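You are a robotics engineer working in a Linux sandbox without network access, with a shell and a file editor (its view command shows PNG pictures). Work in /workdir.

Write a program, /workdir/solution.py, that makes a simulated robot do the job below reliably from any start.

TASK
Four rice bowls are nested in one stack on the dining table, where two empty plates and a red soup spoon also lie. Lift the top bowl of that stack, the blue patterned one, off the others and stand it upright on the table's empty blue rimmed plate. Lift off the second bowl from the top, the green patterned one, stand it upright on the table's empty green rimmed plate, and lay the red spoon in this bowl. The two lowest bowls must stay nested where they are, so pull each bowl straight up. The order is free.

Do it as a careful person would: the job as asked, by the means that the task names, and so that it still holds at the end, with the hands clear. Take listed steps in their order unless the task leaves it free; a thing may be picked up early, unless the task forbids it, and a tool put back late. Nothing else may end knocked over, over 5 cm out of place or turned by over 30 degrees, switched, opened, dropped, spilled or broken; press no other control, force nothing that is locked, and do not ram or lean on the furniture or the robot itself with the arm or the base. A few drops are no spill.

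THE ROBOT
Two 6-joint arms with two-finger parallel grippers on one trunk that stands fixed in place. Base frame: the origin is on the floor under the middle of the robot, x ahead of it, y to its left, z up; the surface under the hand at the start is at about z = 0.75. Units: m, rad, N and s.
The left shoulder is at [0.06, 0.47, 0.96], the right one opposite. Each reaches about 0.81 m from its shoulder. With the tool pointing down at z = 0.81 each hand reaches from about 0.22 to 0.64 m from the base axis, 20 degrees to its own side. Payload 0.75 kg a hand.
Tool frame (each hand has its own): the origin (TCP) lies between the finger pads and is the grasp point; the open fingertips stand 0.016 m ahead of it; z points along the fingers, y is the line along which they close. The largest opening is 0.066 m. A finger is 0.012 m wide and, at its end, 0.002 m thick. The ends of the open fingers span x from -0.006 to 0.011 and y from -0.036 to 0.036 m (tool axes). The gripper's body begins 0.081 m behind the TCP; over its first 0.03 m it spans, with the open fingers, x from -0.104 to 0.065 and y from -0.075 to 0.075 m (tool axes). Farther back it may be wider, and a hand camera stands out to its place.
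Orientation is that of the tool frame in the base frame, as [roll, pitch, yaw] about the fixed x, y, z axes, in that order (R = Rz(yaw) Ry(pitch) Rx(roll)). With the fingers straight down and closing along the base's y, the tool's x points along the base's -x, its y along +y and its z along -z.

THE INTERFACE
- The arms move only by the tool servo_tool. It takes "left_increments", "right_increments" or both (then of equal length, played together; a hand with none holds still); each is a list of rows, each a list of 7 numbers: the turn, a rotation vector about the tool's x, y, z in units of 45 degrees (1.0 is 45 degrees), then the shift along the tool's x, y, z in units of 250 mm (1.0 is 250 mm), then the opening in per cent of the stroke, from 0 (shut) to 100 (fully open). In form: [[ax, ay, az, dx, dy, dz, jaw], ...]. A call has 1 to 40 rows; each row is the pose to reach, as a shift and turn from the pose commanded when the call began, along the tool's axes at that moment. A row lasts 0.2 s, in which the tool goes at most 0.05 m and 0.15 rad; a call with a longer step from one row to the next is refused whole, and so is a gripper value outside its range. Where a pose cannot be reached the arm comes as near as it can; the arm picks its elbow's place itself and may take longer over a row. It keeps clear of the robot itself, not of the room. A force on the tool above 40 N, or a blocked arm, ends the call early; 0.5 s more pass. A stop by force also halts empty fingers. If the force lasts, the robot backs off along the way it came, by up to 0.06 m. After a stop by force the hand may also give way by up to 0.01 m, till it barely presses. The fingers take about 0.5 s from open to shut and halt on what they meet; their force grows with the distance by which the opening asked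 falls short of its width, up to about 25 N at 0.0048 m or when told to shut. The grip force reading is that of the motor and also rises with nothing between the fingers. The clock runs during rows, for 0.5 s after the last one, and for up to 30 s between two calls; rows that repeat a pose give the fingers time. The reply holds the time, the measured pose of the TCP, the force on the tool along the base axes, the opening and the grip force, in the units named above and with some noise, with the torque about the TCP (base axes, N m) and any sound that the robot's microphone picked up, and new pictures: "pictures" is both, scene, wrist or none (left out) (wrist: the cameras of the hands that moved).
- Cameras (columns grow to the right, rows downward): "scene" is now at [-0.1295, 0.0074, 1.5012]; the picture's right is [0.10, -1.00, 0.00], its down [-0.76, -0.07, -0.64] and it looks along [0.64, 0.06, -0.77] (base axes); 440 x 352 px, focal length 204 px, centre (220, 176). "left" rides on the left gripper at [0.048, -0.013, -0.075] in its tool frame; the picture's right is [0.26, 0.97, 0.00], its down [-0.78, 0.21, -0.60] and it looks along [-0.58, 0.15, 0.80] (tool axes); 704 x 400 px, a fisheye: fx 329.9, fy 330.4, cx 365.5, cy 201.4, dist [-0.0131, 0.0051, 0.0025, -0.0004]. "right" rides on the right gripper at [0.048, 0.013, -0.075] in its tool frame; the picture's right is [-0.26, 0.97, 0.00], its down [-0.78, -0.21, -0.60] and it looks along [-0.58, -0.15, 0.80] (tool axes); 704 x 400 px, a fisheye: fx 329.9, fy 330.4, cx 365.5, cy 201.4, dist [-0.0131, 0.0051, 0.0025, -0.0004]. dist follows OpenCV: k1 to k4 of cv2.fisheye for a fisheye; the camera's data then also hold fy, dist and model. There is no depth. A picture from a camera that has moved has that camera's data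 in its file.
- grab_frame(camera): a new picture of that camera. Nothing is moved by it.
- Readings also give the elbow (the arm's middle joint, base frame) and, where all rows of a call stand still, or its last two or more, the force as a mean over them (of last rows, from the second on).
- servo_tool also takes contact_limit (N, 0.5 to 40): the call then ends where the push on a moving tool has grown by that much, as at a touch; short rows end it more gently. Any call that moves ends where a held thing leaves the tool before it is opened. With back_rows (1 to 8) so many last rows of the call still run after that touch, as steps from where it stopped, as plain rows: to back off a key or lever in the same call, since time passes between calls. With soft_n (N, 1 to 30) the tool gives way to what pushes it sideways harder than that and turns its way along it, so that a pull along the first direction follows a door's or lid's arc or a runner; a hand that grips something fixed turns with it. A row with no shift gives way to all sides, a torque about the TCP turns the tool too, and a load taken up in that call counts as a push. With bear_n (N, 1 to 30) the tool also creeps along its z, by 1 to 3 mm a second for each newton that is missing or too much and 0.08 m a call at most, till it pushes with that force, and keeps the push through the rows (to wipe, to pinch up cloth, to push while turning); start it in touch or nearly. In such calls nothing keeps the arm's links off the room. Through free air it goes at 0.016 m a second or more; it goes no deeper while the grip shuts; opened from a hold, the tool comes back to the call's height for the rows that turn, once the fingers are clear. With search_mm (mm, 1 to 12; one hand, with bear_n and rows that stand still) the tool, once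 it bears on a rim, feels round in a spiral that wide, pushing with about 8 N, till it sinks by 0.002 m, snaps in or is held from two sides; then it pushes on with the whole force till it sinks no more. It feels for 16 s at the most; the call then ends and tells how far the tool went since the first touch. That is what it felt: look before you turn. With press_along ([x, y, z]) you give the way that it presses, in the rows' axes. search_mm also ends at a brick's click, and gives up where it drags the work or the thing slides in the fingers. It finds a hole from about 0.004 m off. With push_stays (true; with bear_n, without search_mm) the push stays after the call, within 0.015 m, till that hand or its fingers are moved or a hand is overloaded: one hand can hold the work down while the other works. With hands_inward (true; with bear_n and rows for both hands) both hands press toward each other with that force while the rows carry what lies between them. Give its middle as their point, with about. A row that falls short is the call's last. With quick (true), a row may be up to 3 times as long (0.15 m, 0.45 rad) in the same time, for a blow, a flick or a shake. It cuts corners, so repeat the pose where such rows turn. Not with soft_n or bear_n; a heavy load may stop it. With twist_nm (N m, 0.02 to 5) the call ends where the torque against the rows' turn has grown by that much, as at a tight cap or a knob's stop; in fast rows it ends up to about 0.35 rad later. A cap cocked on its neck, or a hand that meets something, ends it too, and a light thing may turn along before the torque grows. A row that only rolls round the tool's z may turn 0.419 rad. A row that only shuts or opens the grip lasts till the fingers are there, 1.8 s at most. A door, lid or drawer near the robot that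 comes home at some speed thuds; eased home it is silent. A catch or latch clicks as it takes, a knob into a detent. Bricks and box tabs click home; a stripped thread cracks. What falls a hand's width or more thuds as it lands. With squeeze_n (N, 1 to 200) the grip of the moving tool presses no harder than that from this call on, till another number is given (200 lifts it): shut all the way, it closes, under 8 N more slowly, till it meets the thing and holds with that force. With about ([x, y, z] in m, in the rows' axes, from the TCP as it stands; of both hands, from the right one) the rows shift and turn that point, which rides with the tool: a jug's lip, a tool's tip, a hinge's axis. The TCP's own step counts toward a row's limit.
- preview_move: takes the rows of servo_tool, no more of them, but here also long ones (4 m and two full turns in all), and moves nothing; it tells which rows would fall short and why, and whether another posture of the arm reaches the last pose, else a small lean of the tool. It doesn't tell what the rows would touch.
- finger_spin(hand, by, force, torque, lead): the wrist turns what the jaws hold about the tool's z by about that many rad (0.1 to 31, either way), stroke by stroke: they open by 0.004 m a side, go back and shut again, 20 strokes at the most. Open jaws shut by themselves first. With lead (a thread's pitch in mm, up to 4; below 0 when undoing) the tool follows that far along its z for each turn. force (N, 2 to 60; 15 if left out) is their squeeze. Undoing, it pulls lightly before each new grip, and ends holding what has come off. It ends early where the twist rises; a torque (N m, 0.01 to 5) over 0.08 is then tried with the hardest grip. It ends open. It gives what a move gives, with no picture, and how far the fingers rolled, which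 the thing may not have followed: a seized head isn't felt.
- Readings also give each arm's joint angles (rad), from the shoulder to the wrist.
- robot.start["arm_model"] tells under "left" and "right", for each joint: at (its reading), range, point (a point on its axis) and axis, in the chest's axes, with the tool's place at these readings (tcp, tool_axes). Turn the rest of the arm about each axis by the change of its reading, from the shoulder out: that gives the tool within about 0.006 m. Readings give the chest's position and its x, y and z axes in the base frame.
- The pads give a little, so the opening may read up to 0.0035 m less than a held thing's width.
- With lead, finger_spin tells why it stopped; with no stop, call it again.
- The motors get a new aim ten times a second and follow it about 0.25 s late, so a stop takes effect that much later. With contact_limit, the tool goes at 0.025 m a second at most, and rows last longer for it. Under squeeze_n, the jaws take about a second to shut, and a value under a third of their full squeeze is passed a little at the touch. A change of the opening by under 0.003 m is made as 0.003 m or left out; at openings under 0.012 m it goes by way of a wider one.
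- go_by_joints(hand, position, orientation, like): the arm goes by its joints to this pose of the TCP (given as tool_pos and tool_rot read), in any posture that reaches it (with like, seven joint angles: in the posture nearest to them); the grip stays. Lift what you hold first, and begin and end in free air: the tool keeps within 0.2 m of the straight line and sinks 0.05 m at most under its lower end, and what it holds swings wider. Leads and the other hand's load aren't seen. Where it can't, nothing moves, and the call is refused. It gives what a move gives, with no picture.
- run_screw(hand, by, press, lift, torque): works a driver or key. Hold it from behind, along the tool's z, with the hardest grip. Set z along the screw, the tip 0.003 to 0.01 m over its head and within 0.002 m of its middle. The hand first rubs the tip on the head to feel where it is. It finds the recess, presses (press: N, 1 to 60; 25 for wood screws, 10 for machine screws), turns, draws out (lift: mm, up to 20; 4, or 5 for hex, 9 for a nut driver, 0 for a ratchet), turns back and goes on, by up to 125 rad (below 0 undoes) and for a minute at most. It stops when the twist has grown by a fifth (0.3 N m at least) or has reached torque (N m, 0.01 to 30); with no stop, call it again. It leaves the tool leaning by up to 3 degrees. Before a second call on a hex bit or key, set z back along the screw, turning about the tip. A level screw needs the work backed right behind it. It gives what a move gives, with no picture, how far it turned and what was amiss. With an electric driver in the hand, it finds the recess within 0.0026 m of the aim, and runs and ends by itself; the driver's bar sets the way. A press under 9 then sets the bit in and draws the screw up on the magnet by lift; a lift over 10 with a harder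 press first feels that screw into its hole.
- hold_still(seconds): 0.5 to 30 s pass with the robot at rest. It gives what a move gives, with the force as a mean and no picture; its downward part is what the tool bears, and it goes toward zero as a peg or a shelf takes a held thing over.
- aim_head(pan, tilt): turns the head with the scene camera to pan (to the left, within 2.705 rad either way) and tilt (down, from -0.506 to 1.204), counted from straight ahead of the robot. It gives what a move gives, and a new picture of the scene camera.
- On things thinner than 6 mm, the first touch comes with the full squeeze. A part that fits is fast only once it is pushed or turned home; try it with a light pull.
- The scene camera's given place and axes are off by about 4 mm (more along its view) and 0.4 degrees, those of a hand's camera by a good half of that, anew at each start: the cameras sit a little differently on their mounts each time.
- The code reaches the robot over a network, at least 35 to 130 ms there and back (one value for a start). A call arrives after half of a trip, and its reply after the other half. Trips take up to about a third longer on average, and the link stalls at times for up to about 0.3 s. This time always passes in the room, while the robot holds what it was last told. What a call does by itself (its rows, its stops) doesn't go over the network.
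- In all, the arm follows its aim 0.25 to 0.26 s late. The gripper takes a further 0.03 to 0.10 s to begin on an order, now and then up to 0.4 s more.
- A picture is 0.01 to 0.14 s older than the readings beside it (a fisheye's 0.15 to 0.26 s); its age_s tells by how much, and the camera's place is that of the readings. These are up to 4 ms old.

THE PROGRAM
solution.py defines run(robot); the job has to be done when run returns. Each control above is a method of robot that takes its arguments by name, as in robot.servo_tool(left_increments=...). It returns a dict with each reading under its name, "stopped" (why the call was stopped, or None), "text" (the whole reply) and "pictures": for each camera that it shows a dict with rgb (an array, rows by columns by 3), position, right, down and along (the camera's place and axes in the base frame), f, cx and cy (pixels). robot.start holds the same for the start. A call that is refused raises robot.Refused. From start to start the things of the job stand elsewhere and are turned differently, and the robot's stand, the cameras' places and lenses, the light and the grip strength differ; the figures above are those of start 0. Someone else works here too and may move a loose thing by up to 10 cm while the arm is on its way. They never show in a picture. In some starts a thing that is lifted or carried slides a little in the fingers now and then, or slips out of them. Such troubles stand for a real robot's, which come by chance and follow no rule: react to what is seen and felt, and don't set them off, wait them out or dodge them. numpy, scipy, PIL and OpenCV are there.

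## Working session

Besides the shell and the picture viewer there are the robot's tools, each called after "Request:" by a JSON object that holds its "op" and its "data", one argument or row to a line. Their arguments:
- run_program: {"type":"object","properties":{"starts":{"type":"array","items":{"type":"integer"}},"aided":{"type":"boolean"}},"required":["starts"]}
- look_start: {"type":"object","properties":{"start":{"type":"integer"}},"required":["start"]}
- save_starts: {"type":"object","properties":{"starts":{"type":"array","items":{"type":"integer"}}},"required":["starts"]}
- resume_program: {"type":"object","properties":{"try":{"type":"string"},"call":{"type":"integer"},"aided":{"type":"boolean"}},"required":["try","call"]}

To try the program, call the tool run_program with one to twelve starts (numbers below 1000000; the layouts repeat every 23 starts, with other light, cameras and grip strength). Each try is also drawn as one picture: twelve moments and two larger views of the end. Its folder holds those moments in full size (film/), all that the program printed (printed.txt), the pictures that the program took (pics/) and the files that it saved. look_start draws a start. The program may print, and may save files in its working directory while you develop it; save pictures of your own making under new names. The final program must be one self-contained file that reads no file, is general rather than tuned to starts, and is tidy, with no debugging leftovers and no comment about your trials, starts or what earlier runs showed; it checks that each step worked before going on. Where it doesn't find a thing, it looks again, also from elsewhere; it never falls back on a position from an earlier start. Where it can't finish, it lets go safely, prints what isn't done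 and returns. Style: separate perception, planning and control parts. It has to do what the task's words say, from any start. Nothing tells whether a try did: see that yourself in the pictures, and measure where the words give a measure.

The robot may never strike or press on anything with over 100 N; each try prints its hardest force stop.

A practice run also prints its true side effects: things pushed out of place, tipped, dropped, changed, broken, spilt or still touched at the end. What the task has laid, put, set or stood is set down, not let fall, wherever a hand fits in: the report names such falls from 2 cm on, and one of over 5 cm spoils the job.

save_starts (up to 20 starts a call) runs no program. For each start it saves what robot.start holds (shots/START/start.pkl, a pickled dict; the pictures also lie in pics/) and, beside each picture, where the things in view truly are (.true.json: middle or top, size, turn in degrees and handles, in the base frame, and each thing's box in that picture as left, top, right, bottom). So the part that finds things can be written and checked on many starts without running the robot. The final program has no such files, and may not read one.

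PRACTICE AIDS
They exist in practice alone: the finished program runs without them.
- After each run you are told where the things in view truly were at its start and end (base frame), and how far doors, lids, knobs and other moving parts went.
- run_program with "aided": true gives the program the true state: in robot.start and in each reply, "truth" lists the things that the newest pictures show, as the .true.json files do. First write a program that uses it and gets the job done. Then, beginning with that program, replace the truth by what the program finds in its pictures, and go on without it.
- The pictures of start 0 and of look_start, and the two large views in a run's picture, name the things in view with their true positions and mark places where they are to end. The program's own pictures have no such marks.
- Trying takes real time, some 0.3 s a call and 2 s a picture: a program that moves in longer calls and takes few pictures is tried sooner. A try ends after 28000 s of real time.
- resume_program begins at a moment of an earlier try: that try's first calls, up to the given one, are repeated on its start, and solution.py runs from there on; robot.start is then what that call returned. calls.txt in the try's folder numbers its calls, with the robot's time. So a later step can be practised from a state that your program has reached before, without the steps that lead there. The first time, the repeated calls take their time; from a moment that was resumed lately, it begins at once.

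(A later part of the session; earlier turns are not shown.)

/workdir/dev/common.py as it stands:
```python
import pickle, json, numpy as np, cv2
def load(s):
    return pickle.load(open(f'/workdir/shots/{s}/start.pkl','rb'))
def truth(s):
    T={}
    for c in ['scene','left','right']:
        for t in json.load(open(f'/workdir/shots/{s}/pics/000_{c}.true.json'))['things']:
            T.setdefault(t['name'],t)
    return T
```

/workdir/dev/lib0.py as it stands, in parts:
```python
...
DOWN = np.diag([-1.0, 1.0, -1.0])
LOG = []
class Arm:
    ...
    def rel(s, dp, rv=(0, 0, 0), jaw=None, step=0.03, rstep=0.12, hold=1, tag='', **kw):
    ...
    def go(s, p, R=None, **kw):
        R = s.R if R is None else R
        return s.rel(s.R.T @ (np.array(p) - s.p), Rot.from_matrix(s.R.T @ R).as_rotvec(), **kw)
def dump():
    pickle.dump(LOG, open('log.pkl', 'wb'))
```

View /workdir/runs/004_start22/pics/000_left.png

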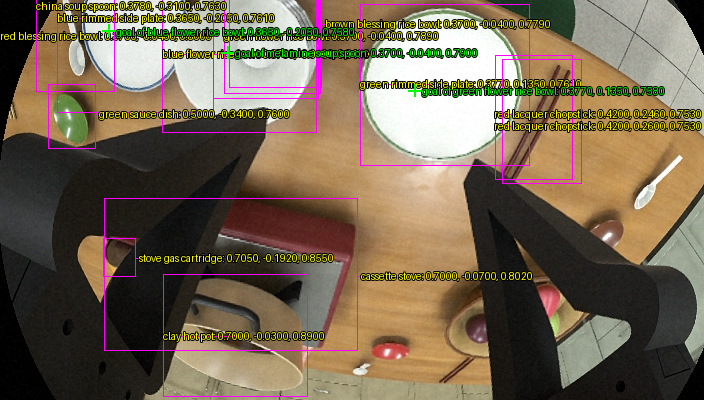

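```bash
cd /workdir/dev && python3 -c "
from common import *
# finger silhouettes over starts
for c in ['left','right']:
    A=np.array([load(s)['pictures'][c]['rgb'] for s in range(40)]).astype(np.float32)
    m=(A.max(3)<75).mean(0)
    cv2.imwrite(f'fm_{c}.png',(m*255).astype(np.uint8))
a=np.vstack([cv2.imread('fm_left.png'),cv2.imread('fm_right.png')])
p=load(22)['pictures']['left']['rgb'][0:200,340:540]; q=load(13)['pictures']['right']['rgb'][50:250,290:490]
b=cv2.resize(np.vstack([p,q])[...,::-1],None,fx=2,fy=2,interpolation=cv2.INTER_CUBIC)
cv2.imwrite('v.png',cv2.resize(np.hstack([a,b]),None,fx=1.5,fy=1.5))
"; pip list 2>/dev/null | head -80
```

```text
(no output)
```

View /workdir/dev/v.png

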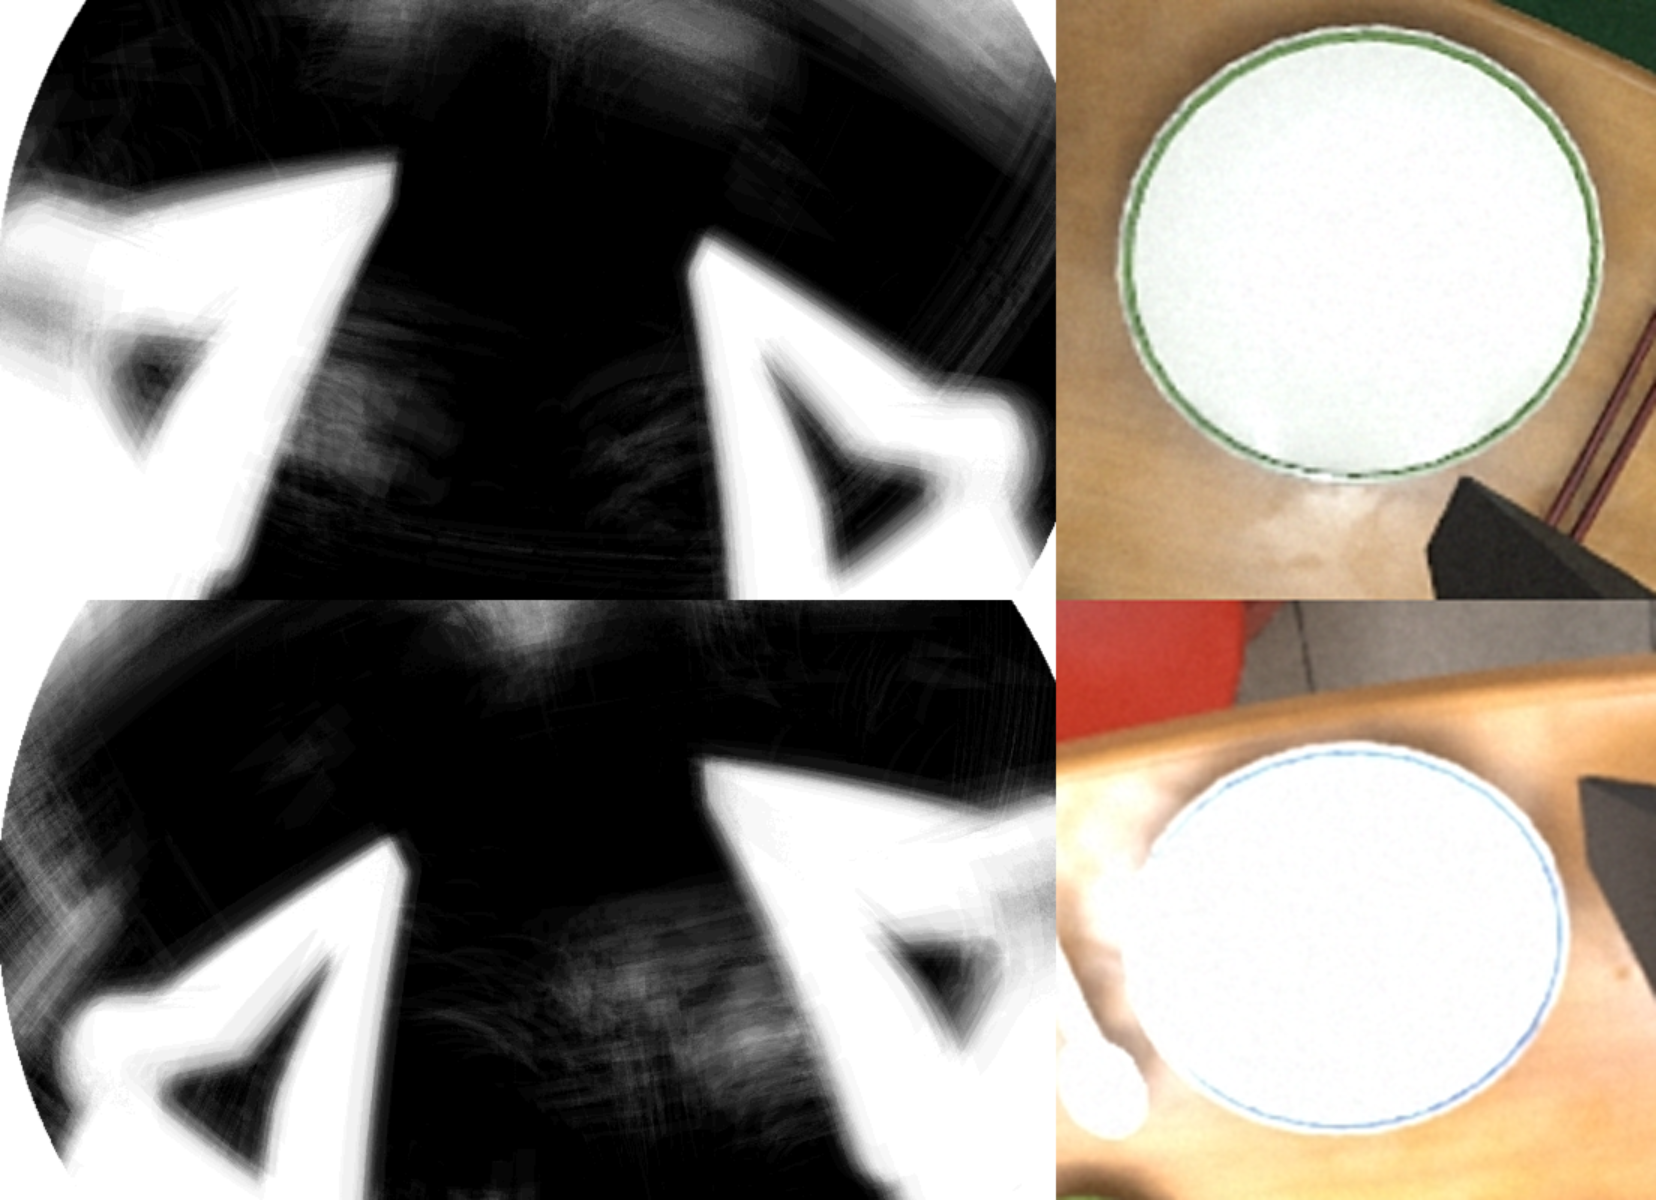

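```bash
cd /workdir && cat >> dev/lib0.py <<'E'
def grasp_R(side, az, tilt):
    a = np.array([np.cos(az), np.sin(az), 0.0]); Z = np.array([0, 0, 1.0])
    z = -np.cos(tilt) * Z - np.sin(tilt) * a
    y = (np.cos(tilt) * a - np.sin(tilt) * Z) * (1 if side == 'left' else -1)
    return np.column_stack([np.cross(y, z), y, z]), a
SH = {'left': np.array([0.06, 0.47, 0.96]), 'right': np.array([0.06, -0.47, 0.96])}
def truth(r):
    return {t['name']: t for t in r['truth']}
E
cat > dev/e2.py <<'E'
def run(robot):
    A = {s: Arm(robot, s) for s in ('left', 'right')}
    T = truth(robot.start)
    c = np.array(T['blue flower rice bowl']['centre']); c[2] = 0.839
    robot.start['tag'] = 'start'; LOG.append(robot.start)
    A['left'].go([0.3, 0.35, 1.05], DOWN, tag='park')
    for side in ('right', 'left'):
        a = A[side]
        d = SH[side] - c
        R, u = grasp_R(side, np.arctan2(d[1], d[0]), np.radians(15))
        g = c + 0.056 * u + 0.008 * R[:, 2] - 0.016 * R[:, 2]
        x = R[:, 0]
        a.go(g - 0.12 * R[:, 2] + 0.07 * x, R, tag='h120', pictures='both')
        a.go(g - 0.06 * R[:, 2] + 0.03 * x, R, tag='h60', pictures='both')
        a.go(g - 0.03 * R[:, 2], R, tag='h30', pictures='wrist')
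        a.go(g - 0.03 * R[:, 2], R, tag='h30b', pictures='wrist')
        a.go(g - 0.01 * R[:, 2], R, tag='h10', pictures='wrist')
        a.go(g - 0.01 * R[:, 2], R, tag='h10b', pictures='wrist')
        a.go(g - 0.03 * R[:, 2], R, tag='up30', pictures='wrist')
        a.rel([0, 0, 0], jaw=40, hold=3, tag='jaw40', pictures='wrist')
        a.rel([0, 0, 0], jaw=0, hold=3, tag='jaw0', pictures='wrist')
        a.rel([0, 0, 0], jaw=100, hold=3, tag='jaw100', pictures='wrist')
        a.go(g - 0.12 * R[:, 2], R, tag='up120', pictures='wrist')
        a.go([0.3, 0.35 if side == 'left' else -0.35, 1.05], DOWN, tag='park')
    dump()
E
cat dev/lib0.py dev/e2.py > solution.py
```

```text
(no output)
```

Request:
{"op": "run_program", "data": {
  "starts": [0,2,13,22],
  "aided": true
}}

```text
start 0: the program ran to its end; ended at 39 s after 25 calls; force stops 0; side effects: none; picture: runs/005_start0/film.png
truly, at the start (base frame, m): blue flower rice bowl middle [0.42, 0.01, 0.81], turned 90.0 degrees; blue rimmed side plate middle [0.415, -0.155, 0.761], turned 90.0 degrees; green flower rice bowl middle [0.42, 0.01, 0.789], turned 90.0 degrees; green rimmed side plate middle [0.415, 0.18, 0.761], turned 90.0 degrees; melamine soup spoon middle [0.571, 0.14, 0.763], turned -90.0 degrees; red blessing rice bowl middle [0.42, 0.01, 0.8], turned 90.0 degrees; brown blessing rice bowl middle [0.42, 0.01, 0.779], turned 90.0 degrees; china soup spoon middle [0.428, -0.26, 0.763], turned -180.0 degrees; gas can lock lever middle [0.607, -0.082, 0.803], slid to 0.0 (shut 0.0, open 0.025); cassette stove knob middle [0.609, -0.14, 0.79], turned to 0.0 degrees (shut 0.0, open 160.0); red lacquer chopstick middle [0.47, 0.296, 0.753], turned -180.0 degrees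; red lacquer chopstick middle [0.47, 0.31, 0.753], turned -180.0 degrees; green sauce dish middle [0.55, -0.29, 0.76], turned 90.0 degrees; clay hot pot middle [0.75, 0.02, 0.89], turned -180.0 degrees
truly, at the end (base frame, m): blue flower rice bowl middle [0.42, 0.01, 0.81], turned 90.0 degrees; blue rimmed side plate middle [0.415, -0.155, 0.761], turned 90.0 degrees; green flower rice bowl middle [0.42, 0.01, 0.789], turned 90.0 degrees; green rimmed side plate middle [0.415, 0.18, 0.761], turned 90.0 degrees; melamine soup spoon middle [0.571, 0.14, 0.763], turned -90.0 degrees; red blessing rice bowl middle [0.42, 0.01, 0.8], turned 90.0 degrees; brown blessing rice bowl middle [0.42, 0.01, 0.779], turned 90.0 degrees; china soup spoon middle [0.428, -0.26, 0.763], turned -180.0 degrees; red lacquer chopstick middle [0.47, 0.31, 0.753], turned -180.0 degrees; red lacquer chopstick middle [0.47, 0.296, 0.753], turned -180.0 degrees; bamboo chopstick middle [0.47, -0.49, 0.753], turned -180.0 degrees; bamboo chopstick middle [0.47, -0.504, 0.753], turned -180.0 degrees; china soup spoon middle [0.428, 0.54, 0.763], turned -180.0 degrees; green sauce dish middle [0.55, -0.29, 0.76], turned 90.0 degrees; brown sauce dish middle [0.55, 0.51, 0.76], turned 90.0 degrees
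truly, parts that move: gas can lock lever slides from 0 (shut) to 25 (open) mm: 0 at the start, 0 to 0 on the way, 0 at the end; cassette stove knob turns from 0 (shut) to 160 (open) degrees: 0 at the start, 0 to 0 on the way, 0 at the end
.0, 2.505] f [-4.5 -5.4  3.5] op 0.066 gf 0.0 stop None
h30b right t 7.8 p [ 0.3807 -0.0442  0.8735] rot [2.881, 0.0, 2.498] f [-11.1 -15.8  -1.6] op 0.066 gf 0.1 stop None
h10 right t 8.7 p [ 0.3839 -0.0404  0.8566] rot [2.885, 0.0, 2.496] f [ -9.8 -15.2   1.7] op 0.066 gf 0.2 stop None
h10b right t 9.7 p [ 0.3838 -0.0382  0.8568] rot [2.881, 0.0, 2.496] f [-11.5 -15.9   0.2] op 0.066 gf 0.2 stop None
up30 right t 10.7 p [ 0.3795 -0.0422  0.8587] rot [2.909, 0.0, 2.496] f [ 5.4  5.8 -6.3] op 0.066 gf 0.2 stop None
jaw40 right t 12.2 p [ 0.38   -0.0414  0.8609] rot [2.901, -0.002, 2.494] f [12.1 16.4 -2.6] op 0.026 gf 0.0 stop None
jaw0 right t 13.8 p [ 0.38   -0.0413  0.8612] rot [2.899, -0.002, 2.497] f [10.9 15.  -3.1] op 0.0 gf 19.8 stop None
jaw100 right t 15.6 p [ 0.379  -0.0423  0.8612] rot [2.906, -0.002, 2.498] f [ 8.1  8.9 -2.3] op 0.0658 gf 0.2 stop None
up120 right t 17.1 p [ 0.3663 -0.0605  0.9586] rot [2.887, 0.002, 2.497] f [-2.3 -2.2 -9.6] op 0.0658 gf 0.1 stop None
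park right t 20.1 p [ 0.3014 -0.35    1.054 ] rot [3.102, 0.021, 3.141] f [11.9  6.8  5.1] op 0.0658 gf 0.1 stop None
h120 left t 23.1 p [0.3089 0.0419 0.9667] rot [-2.878, 0.01, -2.482] f [-8.1 15.7 -2.6] op 0.066 gf 0.2 stop None
h60 left t 24.5 p [0.3525 0.0431 0.911 ] rot [-2.857, 0.005, -2.473] f [ 1.8 -3.9  5.9] op 0.066 gf 0.0 stop None
h30 left t 25.6 p [0.3777 0.0614 0.876 ] rot [-2.882, -0.005, -2.475] f [ 1.5 -3.5  6. ] op 0.066 gf 0.0 stop None
h30b left t 26.6 p [0.3788 0.0618 0.8749] rot [-2.88, -0.002, -2.483] f [ 2.4 -4.6  5.9] op 0.066 gf 0.2 stop None
h10 left t 27.6 p [0.3811 0.0621 0.853 ] rot [-2.897, 0.004, -2.477] f [-9.2 10.6  2.6] op 0.066 gf 0.1 stop None
h10b left t 28.6 p [0.383  0.0583 0.8556] rot [-2.882, 0.0, -2.475] f [-10.9  13.9   1.9] op 0.066 gf 0.1 stop None
up30 left t 29.6 p [0.3796 0.0626 0.8567] rot [-2.908, 0.0, -2.475] f [ 3.9 -5.6 -7.6] op 0.066 gf 0.1 stop None
jaw40 left t 31.1 p [0.3795 0.0621 0.858 ] rot [-2.906, -0.002, -2.484] f [ 5.6 -8.4 -5.6] op 0.026 gf 0.1 stop None
jaw0 left t 32.7 p [0.3796 0.0621 0.8584] rot [-2.904, -0.002, -2.484] f [  7.  -10.2  -4.4] op 0.0 gf 19.0 stop None
jaw100 left t 34.9 p [0.3794 0.0622 0.8586] rot [-2.906, -0.002, -2.482] f [ 2.4 -3.   0.7] op 0.066 gf 0.0 stop None
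up120 left t 36.5 p [0.3634 0.0816 0.9608] rot [-2.878, -0.003, -2.475] f [ 4.2 -4.9 -6.5] op 0.066 gf 0.1 stop None
park left t 39.2 p [0.2997 0.3493 1.0549] rot [-3.112, 0.011, -3.14] f [11.6 -6.7  5. ] op 0.066 gf 0.1 stop None

start 2: the program ran to its end; ended at 39 s after 25 calls; force stops 0; side effects: none; picture: runs/005_start2/film.png
truly, at the start (base frame, m): blue flower rice bowl middle [0.42, 0.01, 0.81], turned 90.0 degrees; blue rimmed side plate middle [0.415, -0.155, 0.761], turned 90.0 degrees; green flower rice bowl middle [0.42, 0.01, 0.789], turned 90.0 degrees; green rimmed side plate middle [0.415, 0.18, 0.761], turned 90.0 degrees; melamine soup spoon middle [0.542, 0.058, 0.763], turned -87.0 degrees; red blessing rice bowl middle [0.42, 0.01, 0.8], turned 90.0 degrees; brown blessing rice bowl middle [0.42, 0.01, 0.779], turned 90.0 degrees; red lacquer chopstick middle [0.47, 0.296, 0.753], turned -180.0 degrees; red lacquer chopstick middle [0.47, 0.31, 0.753], turned -180.0 degrees; china soup spoon middle [0.428, -0.26, 0.763], turned -180.0 degrees; gas can lock lever middle [0.607, -0.082, 0.803], slid to 0.0 (shut 0.0, open 0.025); cassette stove knob middle [0.609, -0.14, 0.79], turned to 0.0 degrees (shut 0.0, open 160.0); green sauce dish middle [0.55, -0.29, 0.76], turned 90.0 degrees; clay hot pot middle [0.75, 0.02, 0.89], turned 180.0 degrees; china soup spoon middle [0.428, 0.54, 0.763], turned -180.0 degrees; brown sauce dish middle [0.55, 0.51, 0.76], turned 90.0 degrees
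truly, at the end (base frame, m): blue flower rice bowl middle [0.42, 0.01, 0.81], turned 90.0 degrees; blue rimmed side plate middle [0.415, -0.155, 0.761], turned 90.0 degrees; green flower rice bowl middle [0.42, 0.01, 0.789], turned 90.0 degrees; green rimmed side plate middle [0.415, 0.18, 0.761], turned 90.0 degrees; melamine soup spoon middle [0.542, 0.058, 0.763], turned -87.0 degrees; red blessing rice bowl middle [0.42, 0.01, 0.8], turned 90.0 degrees; brown blessing rice bowl middle [0.42, 0.01, 0.779], turned 90.0 degrees; china soup spoon middle [0.428, -0.26, 0.763], turned -180.0 degrees; red lacquer chopstick middle [0.47, 0.31, 0.753], turned -180.0 degrees; red lacquer chopstick middle [0.47, 0.296, 0.753], turned -180.0 degrees; bamboo chopstick middle [0.47, -0.49, 0.753], turned -180.0 degrees; bamboo chopstick middle [0.47, -0.504, 0.753], turned -180.0 degrees; china soup spoon middle [0.428, 0.54, 0.763], turned -180.0 degrees; green sauce dish middle [0.55, -0.29, 0.76], turned 90.0 degrees; brown sauce dish middle [0.55, 0.51, 0.76], turned 90.0 degrees
truly, parts that move: gas can lock lever slides from 0 (shut) to 25 (open) mm: 0 at the start, 0 to 0 on the way, 0 at the end; cassette stove knob turns from 0 (shut) to 160 (open) degrees: 0 at the start, 0 to 0 on the way, 0 at the end
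f [-4.5 -3.7  4.3] op 0.0661 gf 0.0 stop None
h30b right t 7.7 p [ 0.3805 -0.0439  0.8728] rot [2.888, 0.002, 2.496] f [-6.9 -9.4  2.2] op 0.0661 gf 0.0 stop None
h10 right t 8.6 p [ 0.3831 -0.0393  0.8556] rot [2.882, 0.001, 2.499] f [-10.8 -15.2   0.6] op 0.0661 gf 0.1 stop None
h10b right t 9.6 p [ 0.3848 -0.0374  0.8563] rot [2.876, 0.002, 2.499] f [-12.5 -17.6  -1. ] op 0.0661 gf 0.0 stop None
up30 right t 10.6 p [ 0.3813 -0.0418  0.8599] rot [2.897, 0.0, 2.497] f [12.5 15.7 -5.2] op 0.0661 gf 0.1 stop None
jaw40 right t 12.1 p [ 0.3805 -0.0425  0.8597] rot [2.901, 0.002, 2.497] f [10.2 13.7 -5.2] op 0.0259 gf 0.1 stop None
jaw0 right t 13.7 p [ 0.38   -0.0428  0.8601] rot [2.901, 0.002, 2.497] f [12.3 15.5 -2.9] op 0.0 gf 25.8 stop None
jaw100 right t 16.3 p [ 0.3805 -0.0433  0.8601] rot [2.901, 0.007, 2.499] f [1.8 1.5 0.6] op 0.0655 gf 0.1 stop None
up120 right t 17.9 p [ 0.3655 -0.0627  0.9586] rot [2.894, -0.007, 2.497] f [ -2.3  -2.7 -10.2] op 0.0655 gf 0.1 stop None
park right t 20.8 p [ 0.3016 -0.3525  1.0551] rot [3.102, 0.019, 3.14] f [10.8  6.8  4.9] op 0.0655 gf 0.1 stop None
h120 left t 23.8 p [0.3038 0.0442 0.9623] rot [-2.889, 0.01, -2.48] f [-7.4 16.1 -2.6] op 0.0661 gf 0.1 stop None
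h60 left t 25.2 p [0.3513 0.0456 0.9106] rot [-2.871, 0.002, -2.475] f [-6.2  7.8  1.8] op 0.0661 gf 0.2 stop None
h30 left t 26.3 p [0.3807 0.0568 0.8773] rot [-2.871, -0.005, -2.482] f [ 2.6 -4.   6.2] op 0.0661 gf 0.2 stop None
h30b left t 27.3 p [0.3797 0.0625 0.8708] rot [-2.885, -0.002, -2.48] f [ 2.9 -5.5  4.1] op 0.0661 gf 0.1 stop None
h10 left t 28.3 p [0.3826 0.0605 0.8581] rot [-2.881, 0.0, -2.47] f [-2.   4.1  4.5] op 0.0661 gf 0.1 stop None
h10b left t 29.2 p [0.3829 0.0588 0.8541] rot [-2.885, 0.002, -2.473] f [-11.2  15.3  -0.3] op 0.0661 gf 0.1 stop None
up30 left t 30.2 p [0.3786 0.0624 0.8564] rot [-2.909, 0.0, -2.478] f [ 7.3 -7.9 -7. ] op 0.0661 gf 0.0 stop None
jaw40 left t 31.8 p [0.3781 0.0616 0.8578] rot [-2.908, -0.003, -2.484] f [  8.2 -11.5  -4.7] op 0.0259 gf 0.0 stop None
jaw0 left t 33.4 p [0.3779 0.0617 0.8581] rot [-2.91, -0.003, -2.484] f [ 3.5 -3.9 -6.4] op 0.0 gf 26.1 stop None
jaw100 left t 35.1 p [0.3782 0.0618 0.8589] rot [-2.904, -0.002, -2.484] f [ 3.3 -4.3 -6. ] op 0.0655 gf 0.0 stop None
up120 left t 36.7 p [0.3638 0.0811 0.9584] rot [-2.892, 0.0, -2.48] f [-0.6  0.3 -9.5] op 0.0655 gf 0.1 stop None
park left t 39.4 p [0.3026 0.3501 1.0563] rot [-3.105, 0.021, -3.142] f [12.3 -7.   4.9] op 0.0655 gf 0.2 stop None

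start 13: the program ran to its end; ended at 39 s after 25 calls; force stops 0; side effects: none; picture: runs/005_start13/film.png
truly, at the start (base frame, m): blue flower rice bowl middle [0.47, 0.06, 0.81], turned 89.0 degrees; blue rimmed side plate middle [0.465, -0.105, 0.761], turned 90.0 degrees; green flower rice bowl middle [0.47, 0.06, 0.789], turned 90.0 degrees; green rimmed side plate middle [0.465, 0.23, 0.761], turned 90.0 degrees; melamine soup spoon middle [0.609, 0.121, 0.763], turned 84.0 degrees; red blessing rice bowl middle [0.47, 0.06, 0.8], turned 90.0 degrees; brown blessing rice bowl middle [0.47, 0.06, 0.779], turned 90.0 degrees; china soup spoon middle [0.478, -0.21, 0.763], turned -180.0 degrees; green sauce dish middle [0.6, -0.24, 0.76], turned 90.0 degrees; gas can lock lever middle [0.657, -0.032, 0.803], slid to 0.0 (shut 0.0, open 0.025); cassette stove knob middle [0.659, -0.09, 0.79], turned to 0.0 degrees (shut 0.0, open 160.0); red lacquer chopstick middle [0.52, 0.346, 0.753], turned -180.0 degrees; red lacquer chopstick middle [0.52, 0.36, 0.753], turned -180.0 degrees; bamboo chopstick middle [0.52, -0.44, 0.753], turned -180.0 degrees
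truly, at the end (base frame, m): blue flower rice bowl middle [0.47, 0.06, 0.81], turned 89.0 degrees; blue rimmed side plate middle [0.465, -0.105, 0.761], turned 90.0 degrees; green flower rice bowl middle [0.47, 0.06, 0.789], turned 90.0 degrees; green rimmed side plate middle [0.465, 0.23, 0.761], turned 90.0 degrees; melamine soup spoon middle [0.609, 0.121, 0.763], turned 84.0 degrees; red blessing rice bowl middle [0.47, 0.06, 0.8], turned 90.0 degrees; brown blessing rice bowl middle [0.47, 0.06, 0.779], turned 90.0 degrees; red lacquer chopstick middle [0.52, 0.346, 0.753], turned -180.0 degrees; red lacquer chopstick middle [0.52, 0.36, 0.753], turned -180.0 degrees; bamboo chopstick middle [0.52, -0.44, 0.753], turned -180.0 degrees; china soup spoon middle [0.478, -0.21, 0.763], turned -180.0 degrees; bamboo chopstick middle [0.52, -0.454, 0.753], turned -180.0 degrees; china soup spoon middle [0.478, 0.59, 0.763], turned -180.0 degrees; green sauce dish middle [0.6, -0.24, 0.76], turned 90.0 degrees
truly, parts that move: gas can lock lever slides from 0 (shut) to 25 (open) mm: 0 at the start, 0 to 0 on the way, 0 at the end; cassette stove knob turns from 0 (shut) to 160 (open) degrees: 0 at the start, 0 to 0 on the way, 0 at the end
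.8745] rot [2.883, 0.0, 2.484] f [-7.7 -8.5  2.6] op 0.0659 gf 0.1 stop None
h30b right t 7.3 p [0.4292 0.0085 0.8738] rot [2.882, 0.0, 2.485] f [-16.5 -20.2  -1.2] op 0.0659 gf 0.1 stop None
h10 right t 8.3 p [0.4323 0.0112 0.859 ] rot [2.882, 0.0, 2.48] f [-10.  -12.1   2.9] op 0.0659 gf 0.0 stop None
h10b right t 9.3 p [0.4328 0.0116 0.854 ] rot [2.882, 0.0, 2.48] f [-14.9 -18.4   1.4] op 0.0659 gf 0.0 stop None
up30 right t 10.3 p [0.429  0.007  0.8525] rot [2.913, 0.0, 2.483] f [ 1.5  2.9 -7.1] op 0.0659 gf 0.0 stop None
jaw40 right t 11.9 p [0.4297 0.0068 0.8534] rot [2.911, -0.005, 2.487] f [ 3.7  5.9 -6.4] op 0.0259 gf 0.1 stop None
jaw0 right t 13.5 p [0.43   0.007  0.8539] rot [2.908, -0.003, 2.487] f [17.9 24.4 -2.2] op 0.0 gf 26.2 stop None
jaw100 right t 15.3 p [0.43   0.0068 0.8567] rot [2.912, -0.004, 2.487] f [-3.4 -5.2 -6.9] op 0.0659 gf 0.0 stop None
up120 right t 16.9 p [ 0.4155 -0.0109  0.9568] rot [2.882, 0.002, 2.48] f [ 1.7  1.4 -8. ] op 0.0659 gf 0.1 stop None
park right t 20.3 p [ 0.3001 -0.3499  1.0579] rot [3.1, 0.017, 3.141] f [12.1  6.6  3.8] op 0.0659 gf 0.0 stop None
h120 left t 23.1 p [0.3547 0.077  0.9648] rot [-2.88, 0.009, -2.358] f [-9.1 14.6 -3. ] op 0.0659 gf 0.0 stop None
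h60 left t 24.5 p [0.3977 0.0868 0.9119] rot [-2.862, 0.0, -2.354] f [ 0.  -2.2  5. ] op 0.0659 gf 0.1 stop None
h30 left t 25.7 p [0.4245 0.1073 0.8738] rot [-2.883, -0.002, -2.356] f [-3.8  4.5  2.4] op 0.0659 gf 0.0 stop None
h30b left t 26.7 p [0.4241 0.1077 0.8736] rot [-2.887, -0.002, -2.356] f [-4.4  3.7  1.2] op 0.0659 gf 0.2 stop None
h10 left t 27.7 p [0.4275 0.104  0.8584] rot [-2.878, -0.001, -2.356] f [-4.3  4.7  3. ] op 0.0659 gf 0.1 stop None
h10b left t 28.7 p [0.4278 0.1028 0.857 ] rot [-2.874, -0.002, -2.356] f [-1.7  2.4  4.1] op 0.0659 gf 0.1 stop None
up30 left t 29.7 p [0.4214 0.1084 0.8557] rot [-2.916, 0.003, -2.355] f [ 5.6 -3.9 -7. ] op 0.0659 gf 0.0 stop None
jaw40 left t 31.3 p [0.4213 0.1078 0.8563] rot [-2.915, 0.005, -2.353] f [ 7.7 -7.  -5.4] op 0.0259 gf 0.1 stop None
jaw0 left t 32.9 p [0.4201 0.1078 0.8566] rot [-2.92, 0.003, -2.36] f [ 0.9 -1.7 -7. ] op 0.0 gf 26.0 stop None
jaw100 left t 34.6 p [0.4208 0.1081 0.8573] rot [-2.918, 0.007, -2.36] f [ 4.8 -3.8 -4.8] op 0.0659 gf 0.1 stop None
up120 left t 36.4 p [0.4063 0.1229 0.961 ] rot [-2.883, 0.0, -2.354] f [ 0.7 -1.8 -6.5] op 0.0659 gf 0.0 stop None
park left t 39.1 p [0.3012 0.3492 1.0546] rot [-3.11, 0.019, -3.14] f [10.5 -7.8  4.7] op 0.0659 gf 0.2 stop None

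start 22: the program ran to its end; ended at 41 s after 25 calls; force stops 0; side effects: none; picture: runs/005_start22/film.png
truly, at the start (base frame, m): blue flower rice bowl middle [0.37, -0.04, 0.81], turned 90.0 degrees; blue rimmed side plate middle [0.365, -0.205, 0.761], turned 90.0 degrees; green flower rice bowl middle [0.37, -0.04, 0.789], turned 90.0 degrees; green rimmed side plate middle [0.377, 0.135, 0.761], turned -175.0 degrees; melamine soup spoon middle [0.503, -0.059, 0.763], turned -12.0 degrees; red blessing rice bowl middle [0.37, -0.04, 0.8], turned 90.0 degrees; brown blessing rice bowl middle [0.37, -0.04, 0.779], turned 90.0 degrees; gas can lock lever middle [0.557, -0.132, 0.803], slid to 0.0 (shut 0.0, open 0.025); china soup spoon middle [0.378, -0.31, 0.763], turned -180.0 degrees; cassette stove knob middle [0.559, -0.19, 0.79], turned to 0.0 degrees (shut 0.0, open 160.0); green sauce dish middle [0.5, -0.34, 0.76], turned 90.0 degrees; red lacquer chopstick middle [0.42, 0.246, 0.753], turned -180.0 degrees; red lacquer chopstick middle [0.42, 0.26, 0.753], turned -180.0 degrees; stove gas cartridge middle [0.705, -0.192, 0.855], turned -90.0 degrees; clay hot pot middle [0.7, -0.03, 0.89], turned 180.0 degrees; cassette stove middle [0.7, -0.07, 0.802], turned -90.0 degrees
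truly, at the end (base frame, m): blue flower rice bowl middle [0.37, -0.04, 0.81], turned 90.0 degrees; blue rimmed side plate middle [0.365, -0.205, 0.761], turned 90.0 degrees; green flower rice bowl middle [0.37, -0.04, 0.789], turned 90.0 degrees; green rimmed side plate middle [0.377, 0.135, 0.761], turned -175.0 degrees; melamine soup spoon middle [0.503, -0.059, 0.763], turned -12.0 degrees; red blessing rice bowl middle [0.37, -0.04, 0.8], turned 90.0 degrees; brown blessing rice bowl middle [0.37, -0.04, 0.779], turned 90.0 degrees; china soup spoon middle [0.378, -0.31, 0.763], turned -180.0 degrees; red lacquer chopstick middle [0.42, 0.26, 0.753], turned -180.0 degrees; red lacquer chopstick middle [0.42, 0.246, 0.753], turned -180.0 degrees; china soup spoon middle [0.378, 0.49, 0.763], turned -180.0 degrees; green sauce dish middle [0.5, -0.34, 0.76], turned 90.0 degrees; bamboo chopstick middle [0.42, -0.54, 0.753], turned -180.0 degrees; brown sauce dish middle [0.5, 0.46, 0.76], turned 90.0 degrees; bamboo chopstick middle [0.42, -0.554, 0.753], turned -180.0 degrees; cassette stove knob middle [0.559, -0.19, 0.79], turned to 0.0 degrees (shut 0.0, open 160.0)
truly, parts that move: gas can lock lever slides from 0 (shut) to 25 (open) mm: 0 at the start, 0 to 0 on the way, 0 at the end; cassette stove knob turns from 0 (shut) to 160 (open) degrees: 0 at the start, 0 to 0 on the way, 0 at the end
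88, -0.005, 2.522] f [0.6 2.6 6.7] op 0.0659 gf 0.2 stop None
h30b right t 8.4 p [ 0.3316 -0.0951  0.8734] rot [2.887, 0.0, 2.513] f [-1.7 -3.1  4.4] op 0.0659 gf 0.1 stop None
h10 right t 9.3 p [ 0.3342 -0.0895  0.8561] rot [2.878, 0.002, 2.517] f [-3.2 -6.6  4.5] op 0.0659 gf 0.1 stop None
h10b right t 10.3 p [ 0.3336 -0.0893  0.8548] rot [2.88, 0.002, 2.517] f [-3.4 -6.   3.1] op 0.0659 gf 0.0 stop None
up30 right t 11.3 p [ 0.3291 -0.0953  0.8578] rot [2.915, 0.0, 2.517] f [ 0.8  1.8 -9.7] op 0.0659 gf 0.0 stop None
jaw40 right t 12.9 p [ 0.3293 -0.0947  0.8585] rot [2.913, 0.0, 2.517] f [ 1.1  2.6 -9.4] op 0.0259 gf 0.0 stop None
jaw0 right t 14.5 p [ 0.3298 -0.0951  0.859 ] rot [2.911, 0.0, 2.516] f [ 3.6  6.8 -7.5] op 0.0 gf 25.0 stop None
jaw100 right t 16.3 p [ 0.33   -0.0949  0.8595] rot [2.91, 0.0, 2.517] f [ 4.2  6.8 -5.4] op 0.0655 gf 0.1 stop None
up120 right t 17.9 p [ 0.3162 -0.1136  0.9613] rot [2.889, 0.0, 2.518] f [-0.3  1.1 -9.7] op 0.0655 gf 0.1 stop None
park right t 20.5 p [ 0.3016 -0.3514  1.0519] rot [3.109, 0.01, -3.141] f [10.4  5.6  0.6] op 0.0655 gf 0.2 stop None
h120 left t 23.9 p [0.2627 0.0047 0.9642] rot [-2.881, 0.011, -2.597] f [-5.6 15.8 -2.5] op 0.0659 gf 0.0 stop None
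h60 left t 25.4 p [0.3063 0.0035 0.9095] rot [-2.869, 0.003, -2.597] f [ 1.2 -4.3  5.1] op 0.0659 gf 0.1 stop None
h30 left t 26.6 p [0.3343 0.0165 0.8765] rot [-2.878, 0.0, -2.593] f [ 0.4 -2.3  4.4] op 0.0659 gf 0.1 stop None
h30b left t 27.6 p [0.3351 0.0174 0.8724] rot [-2.885, 0.0, -2.594] f [-4.4  4.8  3.3] op 0.0659 gf 0.0 stop None
h10 left t 28.6 p [0.3377 0.013  0.8543] rot [-2.889, -0.002, -2.6] f [-5.8  7.3  2.9] op 0.0659 gf 0.1 stop None
h10b left t 29.6 p [0.3386 0.0119 0.8543] rot [-2.881, -0.004, -2.597] f [-8.  10.6  0.6] op 0.0659 gf 0.1 stop None
up30 left t 30.6 p [0.3364 0.017  0.8605] rot [-2.903, -0.003, -2.597] f [  6.3 -12.1  -5. ] op 0.0659 gf 0.0 stop None
jaw40 left t 32.2 p [0.3374 0.0182 0.8614] rot [-2.901, 0.002, -2.588] f [  9.7 -16.2  -2.6] op 0.0259 gf 0.0 stop None
jaw0 left t 33.8 p [0.3373 0.0183 0.8616] rot [-2.901, 0.002, -2.588] f [  7.1 -13.2  -4.3] op 0.0 gf 25.4 stop None
jaw100 left t 36.0 p [0.3371 0.0181 0.8618] rot [-2.901, 0.0, -2.587] f [-0.5 -1.2  0.4] op 0.0659 gf 0.1 stop None
up120 left t 37.6 p [0.3236 0.037  0.9586] rot [-2.89, 0.0, -2.595] f [ 1.8 -0.7 -7.4] op 0.0659 gf 0.1 stop None
park left t 40.6 p [0.3026 0.3515 1.0573] rot [-3.096, 0.015, 3.138] f [ 9.9 -5.9  3.5] op 0.0659 gf 0.2 stop None
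```

```bash
cd /workdir/dev && cat >> common.py <<'E'
def log(run):
    return pickle.load(open(f'/workdir/runs/{run}/log.pkl','rb'))
def sheet(ims,cols,name='v.png',scale=1.0,labels=None):
    ims=[np.ascontiguousarray(i) for i in ims]
    if scale!=1: ims=[cv2.resize(i,None,fx=scale,fy=scale,interpolation=cv2.INTER_AREA if scale<1 else cv2.INTER_CUBIC) for i in ims]
    H=max(i.shape[0] for i in ims); W=max(i.shape[1] for i in ims)
    ims=[cv2.copyMakeBorder(i,0,H-i.shape[0],0,W-i.shape[1],0) for i in ims]
    if labels:
        for i,l in zip(ims,labels): cv2.putText(i,str(l),(4,14),0,0.5,(0,0,0),3); cv2.putText(i,str(l),(4,14),0,0.5,(255,255,0),1)
    while len(ims)%cols: ims.append(np.zeros_like(ims[0]))
    M=np.vstack([np.hstack(ims[i:i+cols]) for i in range(0,len(ims),cols)])
    cv2.imwrite('/workdir/dev/'+name,M[...,::-1])
E
python3 -c "
from common import *
ims=[];lab=[]
for s in [0,2,13,22]:
    L=log(f'005_start{s}')
    for r in L:
        if r.get('side')=='right' and r['tag'] in('h120','h60','h30b','h10b'):
            ims.append(r['pictures']['right']['rgb']); lab.append(f'{s} {r[\"tag\"]}')
sheet(ims,4,scale=0.7,labels=lab)
"
```

```text
(no output)
```

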